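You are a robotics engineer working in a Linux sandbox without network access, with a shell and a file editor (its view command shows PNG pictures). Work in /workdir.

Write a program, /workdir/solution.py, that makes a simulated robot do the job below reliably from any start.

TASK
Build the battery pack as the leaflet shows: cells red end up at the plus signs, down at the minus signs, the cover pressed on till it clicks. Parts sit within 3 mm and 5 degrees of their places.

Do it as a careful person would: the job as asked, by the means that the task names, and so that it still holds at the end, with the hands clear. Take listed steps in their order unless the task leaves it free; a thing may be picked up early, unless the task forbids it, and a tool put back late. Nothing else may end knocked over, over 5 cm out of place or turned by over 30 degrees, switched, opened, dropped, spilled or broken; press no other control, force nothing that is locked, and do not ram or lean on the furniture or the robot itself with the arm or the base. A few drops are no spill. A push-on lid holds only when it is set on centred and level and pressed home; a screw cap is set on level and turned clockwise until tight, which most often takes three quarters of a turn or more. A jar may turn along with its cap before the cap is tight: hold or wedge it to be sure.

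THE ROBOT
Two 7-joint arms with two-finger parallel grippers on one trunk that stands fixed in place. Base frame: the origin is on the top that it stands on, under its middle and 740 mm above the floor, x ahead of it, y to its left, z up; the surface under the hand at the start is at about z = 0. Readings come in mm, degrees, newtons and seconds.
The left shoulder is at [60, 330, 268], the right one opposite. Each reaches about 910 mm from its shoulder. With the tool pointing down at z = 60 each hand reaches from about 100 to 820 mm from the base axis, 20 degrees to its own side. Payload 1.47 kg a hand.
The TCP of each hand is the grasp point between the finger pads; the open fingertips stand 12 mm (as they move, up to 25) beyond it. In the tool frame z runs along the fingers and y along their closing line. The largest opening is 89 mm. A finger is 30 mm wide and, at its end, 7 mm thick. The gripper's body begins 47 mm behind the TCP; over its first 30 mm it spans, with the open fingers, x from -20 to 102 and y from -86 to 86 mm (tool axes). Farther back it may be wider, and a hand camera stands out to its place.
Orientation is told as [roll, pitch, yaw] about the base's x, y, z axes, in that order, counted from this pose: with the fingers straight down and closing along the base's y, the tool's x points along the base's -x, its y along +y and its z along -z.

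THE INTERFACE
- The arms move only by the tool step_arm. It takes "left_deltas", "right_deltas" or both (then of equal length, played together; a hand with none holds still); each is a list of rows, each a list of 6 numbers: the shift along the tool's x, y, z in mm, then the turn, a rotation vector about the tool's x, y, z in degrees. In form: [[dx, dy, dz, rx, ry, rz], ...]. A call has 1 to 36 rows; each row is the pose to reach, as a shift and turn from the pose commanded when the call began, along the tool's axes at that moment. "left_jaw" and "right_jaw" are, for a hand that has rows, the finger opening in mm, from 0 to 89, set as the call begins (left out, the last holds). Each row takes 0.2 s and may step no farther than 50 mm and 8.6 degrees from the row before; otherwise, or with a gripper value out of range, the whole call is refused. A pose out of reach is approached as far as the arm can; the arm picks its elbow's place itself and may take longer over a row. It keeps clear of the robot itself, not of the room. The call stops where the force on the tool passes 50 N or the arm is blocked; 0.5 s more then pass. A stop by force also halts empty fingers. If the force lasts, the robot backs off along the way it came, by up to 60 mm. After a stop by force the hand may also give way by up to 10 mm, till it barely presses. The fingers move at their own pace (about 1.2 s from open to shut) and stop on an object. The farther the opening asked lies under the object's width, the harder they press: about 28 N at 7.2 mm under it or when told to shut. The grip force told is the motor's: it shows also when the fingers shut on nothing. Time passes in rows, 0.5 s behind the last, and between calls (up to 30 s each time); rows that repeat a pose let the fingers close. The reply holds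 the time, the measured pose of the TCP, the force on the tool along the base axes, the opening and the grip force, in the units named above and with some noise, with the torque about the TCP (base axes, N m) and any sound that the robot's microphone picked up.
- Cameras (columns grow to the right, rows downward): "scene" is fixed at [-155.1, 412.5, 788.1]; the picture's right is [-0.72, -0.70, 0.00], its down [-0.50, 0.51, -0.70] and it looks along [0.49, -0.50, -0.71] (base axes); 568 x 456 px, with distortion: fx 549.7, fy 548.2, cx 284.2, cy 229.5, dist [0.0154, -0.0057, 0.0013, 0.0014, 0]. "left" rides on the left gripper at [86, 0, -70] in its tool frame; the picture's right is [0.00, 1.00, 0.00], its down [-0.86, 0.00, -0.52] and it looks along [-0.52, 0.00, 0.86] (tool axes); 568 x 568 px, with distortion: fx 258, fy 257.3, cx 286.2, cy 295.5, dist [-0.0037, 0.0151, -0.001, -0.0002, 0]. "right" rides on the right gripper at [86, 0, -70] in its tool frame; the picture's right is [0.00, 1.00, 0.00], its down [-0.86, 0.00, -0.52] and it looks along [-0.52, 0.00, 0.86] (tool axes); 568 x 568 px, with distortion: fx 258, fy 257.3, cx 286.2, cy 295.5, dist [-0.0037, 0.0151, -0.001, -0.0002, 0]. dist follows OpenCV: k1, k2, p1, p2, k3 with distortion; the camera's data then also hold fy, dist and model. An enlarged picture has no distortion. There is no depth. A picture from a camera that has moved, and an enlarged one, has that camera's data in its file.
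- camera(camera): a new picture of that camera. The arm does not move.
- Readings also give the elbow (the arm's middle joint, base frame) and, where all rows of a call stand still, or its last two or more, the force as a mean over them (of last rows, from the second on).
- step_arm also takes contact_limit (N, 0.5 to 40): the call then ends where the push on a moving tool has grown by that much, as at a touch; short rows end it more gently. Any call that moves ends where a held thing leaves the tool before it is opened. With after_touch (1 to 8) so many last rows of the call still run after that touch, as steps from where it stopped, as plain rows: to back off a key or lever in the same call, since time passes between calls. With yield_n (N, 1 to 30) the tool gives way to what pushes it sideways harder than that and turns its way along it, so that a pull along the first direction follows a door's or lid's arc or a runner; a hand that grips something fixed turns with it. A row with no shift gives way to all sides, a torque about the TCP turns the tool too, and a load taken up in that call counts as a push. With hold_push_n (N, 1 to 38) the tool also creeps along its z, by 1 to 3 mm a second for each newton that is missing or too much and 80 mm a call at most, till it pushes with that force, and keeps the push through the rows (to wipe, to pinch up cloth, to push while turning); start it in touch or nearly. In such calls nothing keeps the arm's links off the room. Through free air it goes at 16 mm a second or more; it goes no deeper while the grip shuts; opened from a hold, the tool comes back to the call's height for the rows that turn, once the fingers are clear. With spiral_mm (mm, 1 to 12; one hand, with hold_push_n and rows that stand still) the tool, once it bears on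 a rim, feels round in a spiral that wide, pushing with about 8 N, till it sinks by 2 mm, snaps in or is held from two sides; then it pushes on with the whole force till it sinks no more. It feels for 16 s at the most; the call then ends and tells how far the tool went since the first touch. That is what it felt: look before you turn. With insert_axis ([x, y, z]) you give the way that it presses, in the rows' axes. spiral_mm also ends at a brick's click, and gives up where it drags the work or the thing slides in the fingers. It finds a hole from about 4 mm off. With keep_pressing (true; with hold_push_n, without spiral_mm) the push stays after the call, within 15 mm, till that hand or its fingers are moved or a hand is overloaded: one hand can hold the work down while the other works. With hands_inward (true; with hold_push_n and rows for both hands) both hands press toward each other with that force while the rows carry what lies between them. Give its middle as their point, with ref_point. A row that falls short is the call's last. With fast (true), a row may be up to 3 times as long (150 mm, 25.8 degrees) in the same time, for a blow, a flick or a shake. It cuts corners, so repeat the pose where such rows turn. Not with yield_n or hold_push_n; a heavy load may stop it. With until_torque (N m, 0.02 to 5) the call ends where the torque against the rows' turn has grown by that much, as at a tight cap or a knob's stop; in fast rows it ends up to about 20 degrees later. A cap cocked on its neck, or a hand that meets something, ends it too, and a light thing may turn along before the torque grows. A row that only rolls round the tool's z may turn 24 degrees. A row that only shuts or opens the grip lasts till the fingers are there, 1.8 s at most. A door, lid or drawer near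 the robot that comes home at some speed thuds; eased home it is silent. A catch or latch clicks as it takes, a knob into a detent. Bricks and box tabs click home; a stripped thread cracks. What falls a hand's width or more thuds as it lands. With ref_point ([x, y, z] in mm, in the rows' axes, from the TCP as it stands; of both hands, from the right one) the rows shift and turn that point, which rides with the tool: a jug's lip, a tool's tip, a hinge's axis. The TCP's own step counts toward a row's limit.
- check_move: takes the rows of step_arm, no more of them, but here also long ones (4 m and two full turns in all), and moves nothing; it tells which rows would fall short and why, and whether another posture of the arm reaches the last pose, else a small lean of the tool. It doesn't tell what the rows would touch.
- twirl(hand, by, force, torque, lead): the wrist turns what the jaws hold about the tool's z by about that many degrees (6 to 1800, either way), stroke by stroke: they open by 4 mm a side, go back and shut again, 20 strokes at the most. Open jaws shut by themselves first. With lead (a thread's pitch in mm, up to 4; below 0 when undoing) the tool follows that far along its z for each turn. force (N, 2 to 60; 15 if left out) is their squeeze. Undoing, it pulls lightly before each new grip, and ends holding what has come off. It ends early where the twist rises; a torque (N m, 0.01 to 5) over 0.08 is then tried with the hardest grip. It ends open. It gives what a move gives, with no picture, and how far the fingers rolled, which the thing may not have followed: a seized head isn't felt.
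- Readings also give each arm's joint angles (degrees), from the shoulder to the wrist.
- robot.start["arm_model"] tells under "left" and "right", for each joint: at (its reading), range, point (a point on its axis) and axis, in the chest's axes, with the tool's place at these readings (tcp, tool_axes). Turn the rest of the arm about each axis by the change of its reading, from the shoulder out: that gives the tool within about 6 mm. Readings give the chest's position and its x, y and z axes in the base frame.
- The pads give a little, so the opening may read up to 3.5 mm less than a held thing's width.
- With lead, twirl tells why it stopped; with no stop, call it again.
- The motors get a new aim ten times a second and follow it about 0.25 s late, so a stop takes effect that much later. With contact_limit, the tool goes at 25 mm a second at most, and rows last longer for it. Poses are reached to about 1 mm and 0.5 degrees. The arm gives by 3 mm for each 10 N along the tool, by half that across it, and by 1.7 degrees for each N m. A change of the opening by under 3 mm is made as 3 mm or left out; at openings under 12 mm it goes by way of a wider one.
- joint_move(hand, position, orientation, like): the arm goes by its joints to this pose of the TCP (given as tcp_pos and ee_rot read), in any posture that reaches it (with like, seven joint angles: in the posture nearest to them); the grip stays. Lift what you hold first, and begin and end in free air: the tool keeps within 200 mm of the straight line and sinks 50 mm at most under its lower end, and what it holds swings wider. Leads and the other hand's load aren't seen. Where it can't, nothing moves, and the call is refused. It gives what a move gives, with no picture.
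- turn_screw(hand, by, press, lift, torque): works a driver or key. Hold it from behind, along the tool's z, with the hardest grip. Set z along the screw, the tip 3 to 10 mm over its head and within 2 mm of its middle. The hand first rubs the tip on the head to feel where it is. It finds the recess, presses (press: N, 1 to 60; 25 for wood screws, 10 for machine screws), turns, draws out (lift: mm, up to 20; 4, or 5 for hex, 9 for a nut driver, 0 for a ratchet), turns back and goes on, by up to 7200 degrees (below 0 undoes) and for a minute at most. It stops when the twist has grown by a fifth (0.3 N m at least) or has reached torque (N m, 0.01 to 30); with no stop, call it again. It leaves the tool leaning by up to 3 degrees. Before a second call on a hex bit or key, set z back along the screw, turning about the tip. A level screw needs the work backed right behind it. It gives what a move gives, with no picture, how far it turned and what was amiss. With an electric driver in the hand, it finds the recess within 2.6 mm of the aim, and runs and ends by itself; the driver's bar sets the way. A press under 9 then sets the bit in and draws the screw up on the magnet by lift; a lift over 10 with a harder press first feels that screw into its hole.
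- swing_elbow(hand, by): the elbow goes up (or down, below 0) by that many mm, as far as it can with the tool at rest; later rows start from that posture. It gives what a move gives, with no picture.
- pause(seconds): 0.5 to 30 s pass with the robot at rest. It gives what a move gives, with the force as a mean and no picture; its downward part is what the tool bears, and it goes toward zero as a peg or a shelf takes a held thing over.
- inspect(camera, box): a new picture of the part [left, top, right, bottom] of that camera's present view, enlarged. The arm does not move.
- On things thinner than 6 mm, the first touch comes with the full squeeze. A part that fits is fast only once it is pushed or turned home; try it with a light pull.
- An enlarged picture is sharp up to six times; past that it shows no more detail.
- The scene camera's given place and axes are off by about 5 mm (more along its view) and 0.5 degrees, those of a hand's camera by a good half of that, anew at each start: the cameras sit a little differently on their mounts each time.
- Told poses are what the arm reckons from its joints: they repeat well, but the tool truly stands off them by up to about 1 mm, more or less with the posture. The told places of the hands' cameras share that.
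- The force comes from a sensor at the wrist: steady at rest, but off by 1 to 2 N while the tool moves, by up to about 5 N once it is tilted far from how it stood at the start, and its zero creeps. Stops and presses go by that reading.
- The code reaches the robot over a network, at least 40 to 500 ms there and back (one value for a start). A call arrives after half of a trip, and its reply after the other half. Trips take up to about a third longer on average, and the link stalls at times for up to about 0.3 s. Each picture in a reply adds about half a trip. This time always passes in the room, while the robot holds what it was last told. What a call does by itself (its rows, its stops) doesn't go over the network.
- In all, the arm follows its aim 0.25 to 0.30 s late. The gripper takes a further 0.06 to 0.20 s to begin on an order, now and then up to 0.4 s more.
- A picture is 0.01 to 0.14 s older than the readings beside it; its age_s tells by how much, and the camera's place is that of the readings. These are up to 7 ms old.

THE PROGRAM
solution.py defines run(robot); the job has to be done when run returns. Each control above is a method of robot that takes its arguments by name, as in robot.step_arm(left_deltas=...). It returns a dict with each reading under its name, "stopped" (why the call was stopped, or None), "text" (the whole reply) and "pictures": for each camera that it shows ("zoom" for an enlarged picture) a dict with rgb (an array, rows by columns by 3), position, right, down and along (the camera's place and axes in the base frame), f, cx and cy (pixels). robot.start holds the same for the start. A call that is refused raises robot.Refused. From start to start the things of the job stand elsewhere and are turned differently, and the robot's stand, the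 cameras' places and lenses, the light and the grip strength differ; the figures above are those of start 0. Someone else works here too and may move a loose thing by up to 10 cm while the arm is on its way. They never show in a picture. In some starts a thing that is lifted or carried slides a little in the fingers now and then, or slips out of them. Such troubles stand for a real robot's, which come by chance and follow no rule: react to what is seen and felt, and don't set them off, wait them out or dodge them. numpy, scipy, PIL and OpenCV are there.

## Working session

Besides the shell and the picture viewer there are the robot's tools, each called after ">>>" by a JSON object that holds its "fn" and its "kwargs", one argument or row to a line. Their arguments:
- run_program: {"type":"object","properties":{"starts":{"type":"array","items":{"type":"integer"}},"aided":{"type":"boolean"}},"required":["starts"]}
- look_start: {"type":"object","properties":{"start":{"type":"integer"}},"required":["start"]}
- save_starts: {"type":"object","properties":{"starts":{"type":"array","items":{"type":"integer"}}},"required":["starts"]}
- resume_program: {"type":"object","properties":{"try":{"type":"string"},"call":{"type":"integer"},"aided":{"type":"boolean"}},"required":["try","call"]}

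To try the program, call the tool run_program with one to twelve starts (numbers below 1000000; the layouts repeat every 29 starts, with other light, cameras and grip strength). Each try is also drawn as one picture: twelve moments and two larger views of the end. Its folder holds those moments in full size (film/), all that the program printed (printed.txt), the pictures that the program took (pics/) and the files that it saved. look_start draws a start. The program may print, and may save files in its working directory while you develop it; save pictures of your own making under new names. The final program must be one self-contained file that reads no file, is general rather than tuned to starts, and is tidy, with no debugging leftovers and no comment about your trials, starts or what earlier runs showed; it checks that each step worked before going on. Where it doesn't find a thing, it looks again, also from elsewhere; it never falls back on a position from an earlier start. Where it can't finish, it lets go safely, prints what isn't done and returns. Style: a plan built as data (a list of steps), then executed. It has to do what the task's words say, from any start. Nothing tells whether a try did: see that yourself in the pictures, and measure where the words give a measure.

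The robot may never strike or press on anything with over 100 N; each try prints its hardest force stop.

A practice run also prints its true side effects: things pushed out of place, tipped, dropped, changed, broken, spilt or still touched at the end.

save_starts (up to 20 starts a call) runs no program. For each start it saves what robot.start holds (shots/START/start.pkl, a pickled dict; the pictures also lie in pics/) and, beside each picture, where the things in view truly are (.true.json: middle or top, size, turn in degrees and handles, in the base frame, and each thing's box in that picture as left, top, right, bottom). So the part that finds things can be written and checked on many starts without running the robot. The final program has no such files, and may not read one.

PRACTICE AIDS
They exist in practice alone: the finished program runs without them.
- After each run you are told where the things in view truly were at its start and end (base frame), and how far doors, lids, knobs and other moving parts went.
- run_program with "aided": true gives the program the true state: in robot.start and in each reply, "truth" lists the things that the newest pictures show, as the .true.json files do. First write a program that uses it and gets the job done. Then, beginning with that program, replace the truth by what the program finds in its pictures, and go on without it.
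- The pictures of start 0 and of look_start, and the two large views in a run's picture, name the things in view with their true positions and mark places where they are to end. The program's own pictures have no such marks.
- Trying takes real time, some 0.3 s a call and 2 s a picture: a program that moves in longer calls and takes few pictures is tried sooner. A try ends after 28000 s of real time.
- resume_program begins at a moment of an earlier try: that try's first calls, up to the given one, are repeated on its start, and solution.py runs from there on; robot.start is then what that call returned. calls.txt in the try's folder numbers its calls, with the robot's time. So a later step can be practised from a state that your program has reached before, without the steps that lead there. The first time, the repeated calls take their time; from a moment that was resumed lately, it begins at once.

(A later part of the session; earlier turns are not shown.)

```bash
cd /workdir && cat src/a_core.py src/b_view.py src/c_housing.py
```

```text
"""Builds the 18 V battery pack as its leaflet shows.

Lengths are in mm, angles in degrees, forces in newtons; a pose is a 4 x 4 matrix.
"""
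import dataclasses
import functools
import itertools
from collections import namedtuple

import cv2
import numpy as np
from scipy import ndimage
from scipy.optimize import least_squares
from scipy.spatial import cKDTree
from scipy.spatial.transform import Rotation


class Trouble(Exception):
    """A step did not work out; it may be tried again."""


# ---------------------------------------------------------------- poses

EX, EY, EZ = np.eye(3)
POINT_DOWN = np.diag([-1.0, 1.0, -1.0])


def unit(v):
    v = np.asarray(v, float)
    return v / np.maximum(np.linalg.norm(v, axis=-1, keepdims=True), 1e-9)


def wrap(angle, period=360.0):
    return (angle + period / 2) % period - period / 2


def heading(v):
    return float(np.degrees(np.arctan2(v[1], v[0])))


def angle_between(a, b):
    return float(np.degrees(np.arccos(np.clip(unit(a) @ unit(b), -1, 1))))


def turn(rotvec):
    return cv2.Rodrigues(np.radians(np.asarray(rotvec, float)))[0]


def rotvec_of(matrix):
    return Rotation.from_matrix(matrix[:3, :3]).as_rotvec(degrees=True)


def pose(position=(0, 0, 0), rotation=np.eye(3)):
    out = np.eye(4)
    out[:3, :3], out[:3, 3] = rotation, position
    return out


def inverse(p):
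    return pose(-p[:3, :3].T @ p[:3, 3], p[:3, :3].T)


def carry(p, points):
    return np.asarray(points, float) @ p[:3, :3].T + p[:3, 3]


def from_row(row):
    return pose(row[:3], turn(row[3:]))


def to_row(p):
    return np.r_[p[:3, 3], rotvec_of(p)]


def shifted(p, by):
    return pose(p[:3, 3] + by, p[:3, :3])


def turned_about(p, pivot, rotvec):
    return pose(pivot, turn(rotvec)) @ shifted(p, -pivot)


def spun(p, angles):
    """The pose turned about its own z by each of the angles."""
    return [p @ pose(rotation=turn(angle * EZ)) for angle in angles]


def at_height(p, z):
    return shifted(p, (z - p[2, 3]) * EZ)


def frame(z, x_hint):
    """The rotation with this z axis whose x axis is nearest to the hint."""
    z = unit(z)
    x = unit(x_hint - (x_hint @ z) * z)
    return np.stack([x, np.cross(z, x), z], axis=1)


def tool_pose(position, yaw, lean=(0, 0, 0)):
    return pose(position, turn(yaw * EZ) @ turn(lean) @ POINT_DOWN)


def yaw_and_lean(p):
    rotation = p[:3, :3] @ POINT_DOWN
    quat = Rotation.from_matrix(rotation).as_quat()
    yaw = 2 * np.degrees(np.arctan2(quat[2], quat[3]))
    return yaw, rotvec_of(turn(-yaw * EZ) @ rotation)


def mean_pose(poses):
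    rows = [to_row(inverse(poses[0]) @ p) for p in poses]
    return poses[0] @ from_row(np.mean(rows, axis=0))


def ring(count):
    angles = np.linspace(0, 2 * np.pi, count, endpoint=False)
    return np.stack([np.cos(angles), np.sin(angles), np.zeros(count)], axis=1)


def lattice(xs, ys, zs):
    return np.stack(np.meshgrid(xs, ys, zs, indexing="ij"), axis=-1).reshape(-1, 3).astype(float)


def backed(tool, distance):
    return shifted(tool, -distance * tool[:3, 2])


def apart(a, b):
    """The distance and the angle between two poses."""
    row = to_row(inverse(a) @ b)
    return np.linalg.norm([row[:3], row[3:]], axis=1)


def best_first(rated):
    return sorted(rated, key=lambda entry: -entry[0])


def on_bench(points):
    return ((points > (20, -700, -15)) & (points < (620, 700, 130))).all(axis=-1)


def levelled(p, within=4.0):
    """The pose with its steepest axis made exactly vertical, if it nearly is."""
    axis = max((sign * p[:3, k] for k in range(3) for sign in (1, -1)), key=lambda a: a[2])
    tilt = angle_between(axis, EZ)
    return p if tilt > within else pose(p[:3, 3], turn(tilt * unit(np.cross(axis, EZ))) @ p[:3, :3])


# ---------------------------------------------------------------- pictures

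# How strongly a pixel shows a tone; an outline is where its tone falls off.
TONES = {
    "light": lambda r, g, b: (r + g + b) / 3,
    "dark": lambda r, g, b: -(r + g + b) / 3,
    "green": lambda r, g, b: np.maximum(g - 0.65 * r - 0.35 * b, -15),
    "red": lambda r, g, b: np.maximum(r - 1.4 * g, 0),
    "blue": lambda r, g, b: b - r,
    "yellow": lambda r, g, b: np.maximum(np.minimum(r, 1.5 * g) - 1.8 * b, 0),
    "white": lambda r, g, b: np.minimum(b, r),
}

# Whether a pixel has a colour.
COLOURS = {
    "green": lambda r, g, b: (0.88 * g > 0.65 * r + 0.35 * b + 3) & (g > b),
    "red": lambda r, g, b: (r > 1.3 * g + 10) & (r - g > 4 * (g - b)),
    "blue": lambda r, g, b: (b > 1.15 * r + 6) & (b > 1.1 * g + 4),
}

# Points of an outline, the ways along and out of it, and the tone on its inner side.
Edge = namedtuple("Edge", "points along out tone")


class View:
    """One picture without distortion, with the corrected pose of its camera."""

    def __init__(self, picture, correction=np.eye(4)):
        self.focal = picture["f"]
        self.matrix = np.array([[self.focal, 0, picture["cx"]], [0, picture.get("fy", self.focal), picture["cy"]], EZ])
        self.rgb = np.asarray(picture["rgb"], np.float32)
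        if np.any(picture.get("dist", 0)):
            self.rgb = cv2.undistort(self.rgb, self.matrix, np.asarray(picture["dist"], float))
        self.size = np.array(self.rgb.shape[1::-1])
        axes = np.stack([picture["right"], picture["down"], picture["along"]], axis=1)
        self.told = pose(picture["position"], Rotation.from_matrix(axes).as_matrix())
        self.camera = self.told @ correction
        self.eye = self.camera[:3, 3]
        self.free = np.pad(np.ones(self.size[::-1] - 4, np.float32), 2)
        self._layers = {}

    def project(self, points, camera=None):
        local = carry(inverse(self.camera if camera is None else camera), points)
        slopes = np.clip(local[..., :2] / np.maximum(local[..., 2:], 1.0), -3, 3)
        return slopes * self.matrix.diagonal()[:2] + self.matrix[:2, 2]

    def on_level(self, pixels, z):
        """Where the rays through these pixels meet the height z."""
        pixels = np.reshape(pixels, (-1, 2))
        rays = np.c_[pixels, np.ones(len(pixels))] @ (self.camera[:3, :3] @ np.linalg.inv(self.matrix)).T
        return self.eye + rays * ((z - self.eye[2]) / np.minimum(rays[:, 2:], -0.05))

    def across(self, edge):
        """The way out across an edge as it appears, and the mm per pixel there."""
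        pixels = self.project(edge.points)
        normals = unit(self.project(edge.points + 0.1 * edge.along) - pixels)[:, ::-1] * [1, -1]
        outward = (normals * (self.project(edge.points + 0.1 * edge.out) - pixels)).sum(axis=1, keepdims=True)
        return np.where(outward < 0, -normals, normals), carry(inverse(self.camera), edge.points)[:, 2] / self.focal

    def shows(self, points):
        return self.read(self.free, points) > 0.5

    def fill(self, layer, corners, value):
        """Paints the shape of a convex body into a layer."""
        cv2.fillConvexPoly(layer, cv2.convexHull(self.project(corners).astype(np.int32)), value)

    def tone(self, name):
        if ("tone", name) not in self._layers:
            self._layers["tone", name] = TONES[name](*cv2.split(self.rgb))
        return self._layers["tone", name]

    def mask(self, name):
        if ("mask", name) not in self._layers:
            smooth = cv2.GaussianBlur(self.rgb, (0, 0), 0.7)
            self._layers["mask", name] = COLOURS[name](*cv2.split(smooth)).astype(np.float32)
        return self._layers["mask", name]

    def read(self, layer, points, outside=0.0):
        """The layer's values where these points appear."""
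        return sample(layer, self.project(points), outside)

    def on_plane(self, layer, plane, reach, step):
        """The layer redrawn round a pose on its plane; rows run along its x and columns along its y."""
        spread = np.array([[0, step, -reach], [step, 0, -reach], EZ])
        warp = self.matrix @ (inverse(self.camera) @ plane)[:3, [0, 1, 3]] @ spread
        return cv2.warpPerspective(layer, warp, (int(2 * reach / step),) * 2,
                                   flags=cv2.INTER_LINEAR | cv2.WARP_INVERSE_MAP)


def sample(layer, pixels, outside=0.0):
    return ndimage.map_coordinates(layer, [pixels[..., 1], pixels[..., 0]], order=1, cval=outside)


def line_edge(start, end, out, tone, least=10):
    start, end = np.asarray(start, float), np.asarray(end, float)
    length, along = np.linalg.norm(end - start), unit(end - start)
    count = int(np.clip(length / 2, least, 12))
    margin = min(2 * length / (count + 3), 6) * along
    return Edge(np.linspace(start + margin, end - margin, count), np.tile(along, (count, 1)),
                np.tile(unit(out), (count, 1)), tone)


def circle_edge(centre, radius, tone, count=28):
    out = ring(count)
    return Edge(np.asarray(centre) + radius * out, np.cross(EZ, out), out, tone)


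def rectangle_edges(centre, length, width, tone, least=10):
    centre, x, y = np.asarray(centre, float), length / 2 * EX, width / 2 * EY
    return [line_edge(centre + out - side, centre + out + side, out, tone, least)
            for out, side in ((x, y), (-x, y), (y, x), (-y, x))]


def some_of(edge, keep):
    return Edge(edge.points[keep], edge.along[keep], edge.out[keep], edge.tone)


def carry_edge(p, edge):
    return Edge(carry(p, edge.points), edge.along @ p[:3, :3].T, edge.out @ p[:3, :3].T, edge.tone)


def inside_out(edge):
    return edge._replace(out=-edge.out)


# Outline points of a model, the pixels where they were found, the normals there and mm per pixel.
Matches = namedtuple("Matches", "points pixels normals scale tried")


def match_edges(view, outline, where, reach):
    """Seeks each outline point across the outline, up to `reach` mm either way."""
    edges = outline(carry(inverse(where), view.eye), where[2, :3])
    parts, tried = [], 0
    for tone in sorted({edge.tone for edge in edges}):
        joined = Edge(*(np.concatenate([edge[k] for edge in edges if edge.tone == tone]) for k in range(3)), tone)
        joined = some_of(joined, view.shows(carry(where, joined.points)))
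        points = joined.points
        if not len(points):
            continue
        tried += len(points)
        pixels, (normals, scale) = view.project(carry(where, points)), view.across(carry_edge(where, joined))
        tangents = normals[:, ::-1] * [1, -1]
        span = int(np.clip(reach / np.median(scale), 2, 90))
        steps = np.arange(-span - 3, span + 4)
        grid = (pixels[:, None, None] + steps[None, :, None, None] * normals[:, None, None]
                + np.array([-1.5, 0, 1.5])[None, None, :, None] * tangents[:, None, None])
        profile = sample(view.tone(tone), grid, np.nan).mean(axis=2)
        fall = np.nan_to_num(-ndimage.gaussian_filter1d(profile, 1.0, axis=1, order=1, mode="nearest"))
        before, here, after = fall[:, 2:-4], fall[:, 3:-3], fall[:, 4:-2]
        merit = np.where((here >= before) & (here > after) & (here > 1.0), np.sqrt(np.abs(here)), 0)
        best = np.argmax(merit * np.exp(-0.7 * (steps[3:-3] / span) ** 2), axis=1)
        pick = np.arange(len(points)), best
        bend = np.minimum(before[pick] - 2 * here[pick] + after[pick], -1e-6)
        offset = best - span + (before[pick] - after[pick]) / (2 * bend)
        found = merit[pick] > 0
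        parts.append([a[found] for a in (points, pixels + offset[:, None] * normals, normals, scale)])
    if not parts:
        return Matches(np.zeros((0, 3)), np.zeros((0, 2)), np.zeros((0, 2)), np.zeros(0), 0)
    return Matches(*(np.concatenate(column) for column in zip(*parts)), tried)


def misses(view, matches, where, camera=None):
    """By how many mm the model's outline points miss the pixels found for them."""
    pixels = view.project(carry(where, matches.points), camera)
    return ((pixels - matches.pixels) * matches.normals).sum(axis=1) * matches.scale


def fit(views, outline, guess, doubt, reaches=(5, 2.5, 1.2, 0.8), axes=None):
    """Fits a model to the views; gives its pose and the share of its outline that was found.

    `outline` maps an eye and the way up, in the model's frame, to the edges seen from there;
    `doubt` is how far off the guess may be along and about `axes`, by default its own.
    """
    def moved(r):
        return axes @ from_row(r) @ inverse(axes) @ guess

    axes = guess if axes is None else axes
    doubt = np.asarray(doubt, float)
    row, share = np.zeros(6), 0.0
    for reach in reaches:
        where = moved(row)
        matched = [match_edges(v, outline, where, reach) for v in views]
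        scale = np.concatenate([m.scale for m in matched])
        if len(scale) < 8:
            return guess, 0.0

        def errors(r):
            return np.concatenate([misses(v, m, moved(r)) for v, m in zip(views, matched)])

        for spread in (reach / 2, reach / 4, reach / 6, reach / 6):
            spread = np.maximum(spread, 0.5 * scale)
            error = errors(row)
            slope = np.stack([(errors(row + 0.01 * step) - error) / 0.01 for step in np.eye(6)], axis=1)
            weight = 1 / (1 + (error / spread) ** 2) ** 2 / (2 * spread) ** 2
            row = row - np.linalg.solve(slope.T @ (slope * weight[:, None]) + np.diag(doubt ** -2.0),
                                        slope.T @ (weight * error) + row / doubt ** 2)
        share = (np.abs(errors(row)) < np.maximum(0.4, scale)).sum() / sum(m.tried for m in matched)
    return moved(row), float(share)


def sweep(view, outline, poses, shifts, blur, costs=0):
    """Tries a model at each pose with each shift; gives the place where its edges show best, less the costs."""
    def contrasts(where):
        for edge in outline(carry(inverse(where), view.eye), where[2, :3]):
            edge = carry_edge(where, some_of(edge, slice(None, None, 2)))
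            pixels, (normals, scale) = view.project(shifts[:, None] + edge.points), view.across(edge)
            inner, outer = (sample(layer(edge.tone), pixels + side * normals / scale[:, None], np.nan)
                            for side in (-blur, blur))
            yield np.nan_to_num(np.tanh((inner - outer) / 10))

    layer = functools.cache(lambda tone: np.where(view.free > 0, view.tone(tone), np.nan))
    merit = np.array([np.hstack(list(contrasts(where))).mean(axis=1) for where in poses])
    row, column = np.unravel_index(np.argmax(merit - costs * (merit.max() - np.median(merit))), merit.shape)
    return shifted(poses[row], shifts[column])


def match_pattern(view, layer, pattern, planes, reach, step):
    """On each plane, how like the layer a flat pattern looks at best, and at which pose; the best come first.

    `pattern` is a picture of one pixel a mm whose rows run along the thing's x.
    """
    small = cv2.resize(pattern, None, fx=1 / step, fy=1 / step, interpolation=cv2.INTER_AREA)
    small = (small - small.mean()) / (small.size * small.std())
    grain = (0.02 * np.ptp(layer)) ** 2 + 1e-6
    layer = cv2.GaussianBlur(layer, (0, 0), 0.4 * step * view.focal / max(view.eye[2] - 50, 50))
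    found = []
    for plane in planes:
        flat = view.on_plane(layer, plane, reach, step)
        product = cv2.matchTemplate(flat, small, cv2.TM_CCORR)
        mean, square = (cv2.boxFilter(a, -1, small.shape[::-1], anchor=(0, 0))[:len(product), :product.shape[1]]
                        for a in (flat, flat * flat))
        _, likeness, _, peak = cv2.minMaxLoc(product / np.sqrt(np.abs(square - mean * mean) + grain))
        where = plane @ pose([*(step * (peak[::-1] + (np.array(small.shape) - 1) / 2) - reach), 0])
        found.append((likeness * on_bench(where[:3, 3]), where))
    return best_first(found)


def paint(length, width, ground, patches):
    """A pattern of patches (x, y, length, width, value); a patch without a width is a disc."""
    x, y = np.meshgrid(np.arange(length) - (length - 1) / 2, np.arange(width) - (width - 1) / 2, indexing="ij")
    pattern = np.full((length, width), ground, np.float32)
    for px, py, a, b, value in patches:
        inside = np.hypot(x - px, y - py) < a / 2 if b is None else (abs(x - px) < a / 2) & (abs(y - py) < b / 2)
        pattern[inside] = value
    return pattern


# ---------------------------------------------------------------- the housing

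# The housing's frame: the middle of its top face, x along it away from the red mark, y toward the slot.
DECK_HEIGHT = 62.0
DECK = 134.0, 58.0
GRID_Y = -4.0
COLUMNS = (-42.0, -21.0, 0.0, 21.0, 42.0)
BORES = [(x, GRID_Y + y) for x in COLUMNS for y in (10.5, -10.5)]
BORE_RADIUS = 9.7
SLOT = 0.0, 21.0, 81.3, 5.2
RED_MARK = -59.5, -18.0, 8.0, 14.0


def housing_outline(eye, up):
    edges = [circle_edge([x, y, 0], BORE_RADIUS, "dark") for x, y in BORES]
    edges += rectangle_edges([*SLOT[:2], 0], *SLOT[2:], "dark")
    edges += rectangle_edges([*RED_MARK[:2], 0.35], *RED_MARK[2:], "red")
    return edges + [e for e in rectangle_edges([0, 0, 0], *DECK, "dark") if (eye - e.points[0]) @ e.out[0] < 0]


def spot_housing(view, near=None):
    """How surely a view shows the housing, sought everywhere or near a pose, and its rough pose."""
    pattern = paint(132, 57, 1, [(x, y, 2 * BORE_RADIUS, None, 0) for x, y in BORES] + [(*SLOT, 0), (*RED_MARK, 2)])
    layer = np.log(view.rgb[..., 0] + 15)
    if near is None:
        _, near = match_pattern(view, layer, pattern, spun(pose([320, 0, DECK_HEIGHT]), range(0, 360, 6)), 540, 3)[0]
    return match_pattern(view, layer, pattern, spun(near, range(-4, 5, 2)), 110, 1.5)[0]


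def calibrate(views, guesses):
    """The camera's true pose on its mount, the housing's pose, and how well the views agree on them.

    The unknowns are six for the housing, six for the mount and six for the arm's play in each view.
    """
    poses = [fit([v], housing_outline, g, (5, 5, 5, 1, 1, 3), (3, 2, 1, 0.7))[0] for v, g in zip(views, guesses)]
    matched = [match_edges(v, housing_outline, p, 0.7) for v, p in zip(views, poses)]
    start = mean_pose(guesses)

    def errors(x):
        where, correction = start @ from_row(x[:6]), from_row(x[6:12])
        parts = [misses(v, m, where, v.told @ correction @ from_row(play)) / 0.15
                 for v, m, play in zip(views, matched, x[12:].reshape(-1, 6))]
        return np.concatenate([np.arctan(np.concatenate(parts)), x / doubt])

    doubt = np.concatenate([[50, 50, 0.2, 0.1, 0.1, 10], [4, 4, 4, 0.6, 0.6, 0.6],
                            np.tile([0.2, 0.2, 0.2, 0.03, 0.03, 0.03], len(views))])
    x = least_squares(errors, first_calibration(views, poses, start), x_scale=np.minimum(doubt, 1)).x
    DBG('calib', x[6:12], (start @ from_row(x[:6]))[:3, 3], rotvec_of(start @ from_row(x[:6])), 'play', x[12:].reshape(-1, 6).std(axis=0), 'med', np.median(np.abs(errors(x))).round(2) * 0.15)
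    return from_row(x[6:12]), start @ from_row(x[:6]), float(np.mean(np.abs(errors(x)) < 1))


def first_calibration(views, poses, start):
    """Unknowns for `calibrate` that already explain each view by itself."""
    plays = [to_row(inverse(v.told) @ start @ inverse(p) @ v.camera) for v, p in zip(views, poses)]
    return np.concatenate([np.zeros(12), *plays])
```

```bash
cd /workdir && cat src/d_parts.py
```

```text
# ---------------------------------------------------------------- the parts

# Each part's frame lies in its middle; once built in, its axes are the housing's.
# A cell's z points to its red end.
CELL_RADIUS, CELL_HALF, RED_BAND = 9.0, 32.5, 8.0


def cell_outline(eye, up):
    toward = unit(eye * [1, 1, 0])
    cosine = min(CELL_RADIUS / max(np.hypot(*eye[:2]), 1e-3), 1.0)
    shoulder = CELL_HALF - 0.5
    band = CELL_HALF - RED_BAND
    edges = []
    for z, tone, disc in ((shoulder, "red", 4.75), (-CELL_HALF, "green", 7.3)):
        rim = circle_edge([0, 0, z], CELL_RADIUS, tone, 40)
        near = rim.out @ toward > cosine
        if eye[2] / z > 1:
            edges.append(some_of(rim, ~near))
            if abs(unit(eye - z * EZ)[2]) > 0.4:
                edges.append(inside_out(circle_edge([0, 0, z], disc, tone, 12)))
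        else:
            edges.append(some_of(rim._replace(out=np.tile(np.sign(z) * EZ, (40, 1))), near))
    if cosine < 0.5:
        seam = circle_edge([0, 0, band], CELL_RADIUS, "red", 24)
        edges.append(some_of(seam._replace(out=np.tile(-EZ, (24, 1))), seam.out @ toward > cosine + 0.2))
        for side in (1, -1):
            out = cosine * toward + side * np.sqrt(1 - cosine ** 2) * np.cross(EZ, toward)
            edges += [line_edge(CELL_RADIUS * out + low * EZ, CELL_RADIUS * out + high * EZ, out, tone, 3)
                      for low, high, tone in ((-CELL_HALF, band, "green"), (band, shoulder, "red"))]
    return edges


def box_outline(size, tone, eye, up, grazing=0.0):
    """The edges round a box's shape, and those round its upper face, which is the best lit.

    A face counts as hidden unless the eye stands more than `grazing` mm before it.
    """
    half, edges = np.array(size) / 2, []
    faces = sorted((sign * axis for axis in np.eye(3) for sign in (1, -1)), key=lambda face: -face @ up)
    for face, other in itertools.permutations(faces, 2):
        if face @ other == 0 and (eye - half * face) @ face > grazing:
            hidden = (eye - half * other) @ other <= grazing
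            if hidden or face is faces[0] and face @ up > 0.85:
                middle, along = half * (face + other), half * np.cross(face, other)
                edges.append(line_edge(middle - along, middle + along, other + hidden * face, tone))
    return edges


def board_outline(eye, up):
    edges = box_outline(BOARD.size, "blue", eye, up)
    if unit(eye)[1] < -0.25:
        pads = [edge for k in range(-2, 3) for edge in rectangle_edges([12.15 * k, 20, 2], 8.3, 13.2, "blue", 4)]
        front = pose(rotation=turn(90 * EX))
        edges += [carry_edge(front, inside_out(some_of(edge, slice(1, None, 2)))) for edge in pads]
    return edges


def cover_outline(eye, up):
    return box_outline(COVER.size, "red", eye, up, 8)


SPACER_HOLES = np.array([[x, y - GRID_Y, 4.5] for x, y in BORES])


def spacer_outline(eye, up):
    holes = [inside_out(circle_edge(hole, BORE_RADIUS, "white")) for hole in SPACER_HOLES]
    return holes + rectangle_edges([0, 0, 4.5], *SPACER.size[:2], "white")


PLATE_PADS = (-10.5, 0, 39.6, 33.4), (32.2, 0, 39.6, 33.4)
PLATE_PLUS = -44.4, 0, 16.7, 32.8
PLATE_CROSS = (-44.4, 0, 9, 3), (-44.4, 0, 3, 9)


def plate_outline(eye, up):
    edges = box_outline(PLATE.size, "yellow", eye, up)
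    for (x, y, length, width), tone in zip((*PLATE_PADS, PLATE_PLUS), ("white", "white", "red")):
        edges += rectangle_edges([x, y, 2], length, width, tone)
    return edges


def board_mark(view, where):
    """Above 0 if the pads show where this pose has them, below 0 if they are missing there."""
    facing = -unit(carry(inverse(where), view.eye))[1]
    warmth = np.log((view.rgb[..., 0] + 10) / (view.rgb[..., 2] + 10))
    pads, beside = (carry(where, lattice([-x, x], [-2], [17, 20, 23])) for x in (24.3, 34))
    seen = view.shows(pads) & view.shows(beside) & (facing > 0.18)
    return facing * np.mean(seen * np.clip((view.read(warmth, pads) - view.read(warmth, beside)) / 0.6 - 1, -1, 1))


def cover_mark(view, where):
    """Above 0 if a smooth face shows where this pose has the top, or inner walls where it has the opening."""
    facing = unit(carry(inverse(where), view.eye))[2]
    face = carry(where, lattice(range(-62, 63, 4), range(-24, 25, 4), [np.copysign(16.5, facing)])).reshape(32, 13, 3)
    hidden = ~view.shows(face) | (view.read(view.mask("red"), face) < 0.9)
    if abs(facing) < 0.4 or hidden.mean() > 0.6:
        return 0.0
    shade = np.ma.array(np.log(view.read(view.rgb[..., 0], face) + 10), mask=hidden)
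    step = max(np.abs(np.ma.median(lines[2:] - lines[:-2], axis=1)).max() for lines in (shade, shade.T))
    return facing * max(1 - (step / 0.24) ** 2, -4)


def cell_likeness(view, centres, axes):
    """How well the colours fit cells at these places, 0 to 1; an upright cell's foot may be hidden."""
    red, green = view.mask("red"), view.mask("green")
    plain = 1 - np.maximum(red, green)
    sight = view.eye - centres
    toward = unit(sight - (sight * axes).sum(axis=1, keepdims=True) * axes)
    basis = np.stack([toward, np.cross(axes, toward), axes], axis=1)

    def share(layer, points):
        return view.read(layer, centres[:, None] + np.asarray(points, float) @ basis).mean(axis=1)

    def flank(zs):
        return [[CELL_RADIUS * np.cos(a), CELL_RADIUS * np.sin(a), z] for a in (-0.9, 0, 0.9) for z in zs]

    up = axes[0, 2]
    if abs(up) < 1:
        halo = np.r_[lattice([0], [-11.5, 11.5], range(-27, 28, 18)), lattice([0], [-4, 4], [-40, 40])]
        return share(green, flank(range(-29, 21, 8))) ** 2 * share(red, flank([27.5])) * share(plain, halo)
    top = up * CELL_HALF * EZ
    halo = np.r_[lattice([0], [-11.5, 11.5], [0, 15 * up]), 11.5 * ring(12)[3:10] + top]
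    if up > 0:
        cap = share(red, np.r_[7.3 * ring(10) + top, flank([28])]) * share(plain, 2 * ring(6) + top)
    else:
        cap = share(green, np.r_[8.3 * ring(6) + top, flank([-30, -27, -24])]) * share(plain, 4.5 * ring(6) + top)
    return (0.4 + 0.6 * share(green, flank(up * np.array([-10, 0, 9, 18])))) * cap * share(plain, halo)


def guess_cells(view):
    """Rough middles and axes of cells, from one view."""
    def seeds(mask, z):
        if not len(rows):
            return np.zeros((0, 3))
        points = np.unique(np.round(view.on_level(np.c_[columns, rows], z) / 2), axis=0) * 2
        return points[on_bench(points)]

    red, green = view.mask("red"), view.mask("green")
    per_mm = view.focal / max(view.eye[2] - 40, 50)
    near_green = ndimage.distance_transform_edt(green == 0) < 14 * per_mm
    near_red = ndimage.distance_transform_edt(red == 0) < 7 * per_mm
    candidates = [(seeds(near_red & near_green, 74) - CELL_HALF * EZ, EZ),
                  (seeds(near_green & (green == 0), 74) - CELL_HALF * EZ, -EZ)]
    for height, slope in ((14, 0), (60, 0), (44, 0.7), (14, -0.7)):
        bands = seeds(near_green & (red > 0), height)
        for axis in unit(ring(48) + slope * EZ):
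            likely = view.read(green, bands - 28 * axis) * view.read(green, bands - 50 * axis) > 0.5
            candidates.append((bands[likely] - 28 * axis, axis))
    rated = []
    for centres, axis in candidates:
        if len(centres):
            likeness = cell_likeness(view, centres, np.tile(axis, (len(centres), 1)))
            rated += [(likeness[k], centres[k], axis) for k in np.nonzero(likeness > 0.25)[0]]
    guesses = []
    for _, centre, axis in best_first(rated):
        if all(np.linalg.norm(centre - c) > 14 or axis @ a < 0.8 for c, a in guesses):
            guesses.append((centre, axis))
    return guesses


def settle_cell(views, eye, centre, axis):
    """Moves a guess made from one eye to where all the views agree best; gives its rating too."""
    def best_of(centres, axes):
        seen = [np.where(v.shows(centres), cell_likeness(v, centres, axes), 0.2) for v in views]
        rating = np.mean(np.sqrt(seen), axis=0) ** 2 * (centres[:, 2] - 30 * np.abs(axes[:, 2]) > -1)
        best = np.argmax(rating)
        return rating[best], centres[best], axes[best]

    scatter = np.random.default_rng(0).normal(size=(2, 150, 3)) * np.linspace(0, 1, 150)[:, None]
    sight = unit(eye - centre)
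    rating, centre, axis = best_of(centre + np.outer(np.arange(-36, 37, 2), sight), np.tile(axis, (37, 1)))
    for spread in (4, 3, 2, 1.5):
        if rating > 0.12:
            axes = unit(axis + scatter[1] * spread / 20 * (abs(axis[2]) < 1))
            rating, centre, axis = best_of(centre + scatter[0] * spread, axes)
    return rating, pose(centre, frame(axis, EZ + 0.001 * EX))


def spot_cells(part, views, thorough):
    """Rough poses of the cells in these views, standing, leaning or lying."""
    settled = [settle_cell(views, view.eye, *guess) for view in views for guess in guess_cells(view)]
    claimed = [np.zeros_like(view.free) for view in views]
    cells = []
    for rating, where in best_first(settled):
        core = carry(where, np.outer([-28, -14, 0, 14, 28], EZ))
        if rating > 0.25 and np.mean([v.read(layer, core) for v, layer in zip(views, claimed)]) < 0.5:
            DBG('   cell', round(rating, 2), where[:3, 3], where[:3, 2])
            cells.append(where)
            for view, layer in zip(views, claimed):
                view.fill(layer, carry(where, part.points), 1)
    return cells


WAYS = ring(24)[:, :2]
FLIPS = [pose(rotation=turn(180 * axis)) for axis in (np.zeros(3), EX, EY, EZ)]


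def blobs(view, colour, least):
    """How far each blob of a colour that spans `least` mm or more reaches along the WAYS, in pixels."""
    mask = cv2.morphologyEx(view.mask(colour).astype(np.uint8), cv2.MORPH_OPEN, np.ones((2, 2), np.uint8))
    mask = cv2.morphologyEx(mask, cv2.MORPH_CLOSE, np.ones((9, 9), np.uint8))
    extents = []
    for contour in cv2.findContours(mask, cv2.RETR_EXTERNAL, cv2.CHAIN_APPROX_SIMPLE)[0]:
        spread = view.on_level(contour[:, 0], 30)
        if least < np.linalg.norm(np.ptp(spread, axis=0)) < 5 * least and on_bench(spread.mean(axis=0)):
            extents.append(((contour[:, 0] - 1) @ WAYS.T).max(axis=0) + 0.5)
    return extents


def spot_shape(views, corners, colour, rests, sway=8.0):
    """Rough poses of a convex shape of one colour, from the outlines of its blobs in two views."""
    rotations = np.array([turn(yaw * EZ) @ rest for rest in rests for yaw in range(-180, 0, 10)])
    seen = [(view, extent) for view in views for extent in blobs(view, colour, 0.6 * np.ptp(corners[:, 0]))]
    found = []
    for pair in itertools.combinations(seen, 2):
        heights = np.arange(0, 120, 4)
        tracks = [np.concatenate([v.on_level(2 * extent @ WAYS / len(WAYS), z) for z in heights]) for v, extent in pair]
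        misfit = np.linalg.norm(tracks[0] - tracks[1], axis=1)
        if pair[0][0] is pair[1][0] or misfit.min() > 20:
            continue

        def gaps(where):
            return np.concatenate([(extent - (v.project(carry(where, corners)) @ WAYS.T).max(axis=0))
                                   * np.linalg.norm(v.eye - where[:3, 3]) / v.focal for v, extent in pair])

        start = min((pose(tracks[0][np.argmin(misfit)], r) for r in rotations), key=lambda p: np.abs(gaps(p)).sum())
        row = least_squares(lambda r: np.r_[gaps(start @ from_row(r)), r[3:] / (sway, sway, 8)], np.zeros(6),
                            loss="soft_l1", max_nfev=20).x
        found.append((np.abs(gaps(start @ from_row(row))).mean(), start @ from_row(row)))
    return [where for error, where in sorted(found, key=lambda entry: entry[0])[:3] if error < 5]


def planes_before(view, sloping):
    """Planes in which the top of a flat part may lie."""
    middle = view.on_level(view.size / 2, 45)[0]
    slopes = [tilt * way for tilt, count in ((22, 7), (42, 12), (60, 15)) for way in ring(count) if sloping]
    for normal in [EZ] + [turn(slope) @ EZ for slope in slopes]:
        for offset in (view.eye - middle) @ normal - 90 * 1.11 ** np.arange(15):
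            if abs(offset) < 60 + 90 * np.hypot(*normal[:2]):
                yield pose(middle + offset * normal, frame(normal, EX))


def match_holes(view, planes, reach=190, step=2):
    """For each plane and turn, how well the spacer's holes show at best, and at which pose."""
    def gathered(layers, offsets, border):
        size, corners = len(layers[0]) - 2 * border, np.round(offsets[:, :2] / step + border).astype(int)
        return sum(layer[i:i + size, j:j + size] for layer, (i, j) in zip(layers, corners)) / len(layers)

    shade = cv2.GaussianBlur(np.log(view.tone("white") + 25), (0, 0), 0.8)
    ways, cross = ring(12).astype(np.float32), cv2.getStructuringElement(cv2.MORPH_CROSS, (3, 3))
    for plane in planes:
        slope = np.array(np.gradient(view.on_plane(shade, plane, reach, step)))
        slope /= np.hypot(*slope) + 0.02
        rims = [cv2.dilate(np.maximum(x * slope[0] + y * slope[1], 0) ** 2, cross) for x, y, _ in ways]
        holes = cv2.dilate(gathered(rims, 9 * ways, 5), None)
        for rotation in (turn(yaw * EZ) for yaw in range(0, 180, 6)):
            _, likeness, _, peak = cv2.minMaxLoc(gathered([holes] * 10, SPACER_HOLES @ rotation.T, 22))
            yield likeness, plane @ pose([*(step * (np.array(peak[::-1]) + 5 + 22) - reach), 0], rotation)


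def match_pads(view, planes):
    """For each plane and turn, how well the contact plate's pads show at best, and at which pose."""
    pattern = paint(134, 42, 0.3, [(0, 0, *PLATE.size[:2], 0)] + [(*patch, 1) for patch in PLATE_PADS + PLATE_CROSS])
    planes = [turned for plane in planes for turned in spun(plane, range(0, 360, 9))]
    return match_pattern(view, np.log(view.tone("white") + 25), pattern, planes, 210, 3)


def spot_flat(match, part, views, thorough):
    """Rough poses of a flat part, from the look of its top."""
    def fitted(view, guess):
        where, share = fit([view], part.outline, guess, (15, 15, 15, 10, 10, 5), (4, 3, 2, 1.2, 0.8))
        return share, where

    found = []
    for sloping, view in itertools.product(sorted({False, thorough}), views):
        if sloping and any(share > 0.7 for share, _ in found):
            break
        tops = []
        for _, top in best_first(match(view, planes_before(view, sloping)))[:200]:
            if len(tops) < 10 and on_bench(top[:3, 3]) and all((apart(top, other) > 15).any() for other in tops):
                tops.append(top)
        for _, where in best_first(fitted(view, backed(top, part.size[2] / 2)) for top in tops)[:1]:
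            found.append(best_first(fitted(view, where @ pose(slip)) for slip in part.slips)[0])
    return [where for share, where in found if share > 0.4]


def spot_board(part, views, thorough):
    """Of a standing board, often only the top edge looks blue; only its pads tell which way round it is."""
    corners = box_corners(part.size)
    standing = [where for depth in (0, 0.4, 0.75) for where in spot_shape(
        views, corners * [1, 1, depth] + (1 - depth) * corners[-1] * EZ, "blue", [np.eye(3)], 0.2)]
    fallen = spot_shape(views, corners, "blue", [turn(tilt * EX) for tilt in (0, 45, 90, 135)] + [turn(90 * EY)])
    return standing + [where @ flip for where in fallen for flip in FLIPS]


def spot_cover(part, views, thorough):
    return [where for tilt in (0 * EX, 90 * EX, 90 * EY)
            for where in spot_shape(views, box_corners(part.size), "red", [turn(tilt)])]


def box_corners(size):
    return lattice(*[(-s / 2, s / 2) for s in size])


def box_points(size, centre=(0, 0, 0), spacing=6.0):
    """Points all over a box's faces."""
    points = lattice(*[np.linspace(-s / 2, s / 2, int(s / spacing) + 2) for s in size])
    return points[(np.abs(points) >= np.array(size) / 2).any(axis=1)] + centre


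@dataclasses.dataclass(eq=False)
class Part:
    """A kind of part."""

    name: str
    size: np.ndarray
    outline: callable           # (eye, up) -> the edges seen from there
    spot: callable              # (part, views, thorough) -> rough poses
    bite: float                 # how deep the fingers take it
    entry: float                # how far above its seat it first meets its guides
    fall: float                 # how far it may slide home by itself
    mark: callable = None       # tells which way round it is where its outline does not
    spins: tuple = (0,)         # the turns about z that leave it the same
    slips: tuple = (0 * EX,)    # the shifts that leave it looking much the same
    points: np.ndarray = None   # points all over its surface

    def __post_init__(self):
        self.size = np.array(self.size, float)
        self.points = box_points(self.size) if self.points is None else self.points


CELL = Part("cell", (18, 18, 65), cell_outline, spot_cells, bite=12, entry=44, fall=30, spins=range(0, 360, 15),
            points=np.concatenate([CELL_RADIUS * ring(12) + z * EZ for z in np.linspace(-CELL_HALF, CELL_HALF, 11)]))
BOARD = Part("circuit board", (80, 4, 55), board_outline, spot_board, bite=14, entry=35, fall=26, mark=board_mark)
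SPACER = Part("spacer", (110, 44, 9), spacer_outline, functools.partial(spot_flat, match_holes),
              bite=8, entry=21, fall=19, spins=(0, 180), slips=np.outer([0, -21, 21, -42, 42], EX))
PLATE = Part("contact plate", (128, 36, 4), plate_outline, functools.partial(spot_flat, match_pads),
             bite=8.5, entry=8, fall=5)
COVER = Part("cover", (134, 58, 33), cover_outline, spot_cover, bite=22, entry=25, fall=0, mark=cover_mark,
             spins=(0, 180))


def refine(part, views, guess):
    """Fits a part lying level, as guessed, and sloping or leaning either way; gives the best rating and pose."""
    across = unit(np.cross(EZ, guess[:3, np.argmax(part.size)]))
    starts = [(levelled(guess, 20), 0.2)]
    if across.any():
        starts += [(turned_about(guess, guess[:3, 3], slope * across), 4) for slope in (0, 9, -9)]
    else:
        top = guess[:3, 3] + part.size.max() / 2 * EZ
        starts += [(turned_about(guess, top, lean), 9) for lean in np.r_[15 * ring(5), 30 * ring(10)]]
    best = 0.0, guess
    for start, tilt in starts:
        if best[0] > 0.9 - 0.03 * tilt:
            break
        where, share = fit(views, part.outline, start, (4, 4, 4, tilt, tilt, 3), (4, 2.5, 1.5), pose(start[:3, 3]))
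        shares = [fit([view], part.outline, where, (1.2, 1.2, 1.2, 0.2, 0.2, 0.2), (3, 1.5, 0.8))[1]
                  for view in views if share > 0.15 and view.shows(where[None, :3, 3])[0]]
        rating = np.mean(shares + sorted(shares)[-2:]) - 0.015 * tilt if len(shares) > 1 else 0
        if rating > best[0]:
            best = rating, where
    DBG('   fit', part.name, round(best[0], 2), best[1][:3, 3], rotvec_of(best[1]))
    return best


def find(part, views, thorough):
    """The poses at which at least two of these views show a part of this kind; the surest come first."""
    fitted = best_first(refine(part, views, guess) for guess in part.spot(part, views, thorough))
    return [where for rating, where in fitted if rating > {CELL: 0.25, BOARD: 0.45}.get(part, 0.55)]


def way_round(part, views, where):
    """The half turn after which the part's marks are where the views show them, and whether that is sure."""
    if part.mark is None:
        return FLIPS[0], True
    evidence, flip = best_first((round(sum(part.mark(v, where @ flip) for v in views), 2), flip) for flip in FLIPS)[0]
    DBG('   mark', part.name, evidence, rotvec_of(flip))
    return flip, evidence > 0.2


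def fit_in_hand(part, view, expected, pads):
    """Fits a held part, which can only have slid along the pads; the less it has slid, the likelier."""
    def fitted(guess):
        return fit([view], part.outline, guess, (1.5, 1, 3, 0.5, 3, 0.5), (2, 1.2, 0.7), pads)

    near, near_share = fitted(expected)
    tilts, slides = np.arange(-30, 31, 1.5), lattice(range(-10, 11), [0], range(-10, 17))
    poses = [turned_about(near, pads[:3, 3], tilt * pads[:3, 1]) for tilt in tilts]
    costs = 0.06 * np.hypot(tilts[:, None], np.linalg.norm(slides * [2, 0, 1], axis=1)) ** 0.5
    far, far_share = fitted(sweep(view, part.outline, poses, slides @ pads[:3, :3].T, 0.9, costs))
    return (far, far_share) if far_share > near_share + 0.03 else (near, near_share)
```

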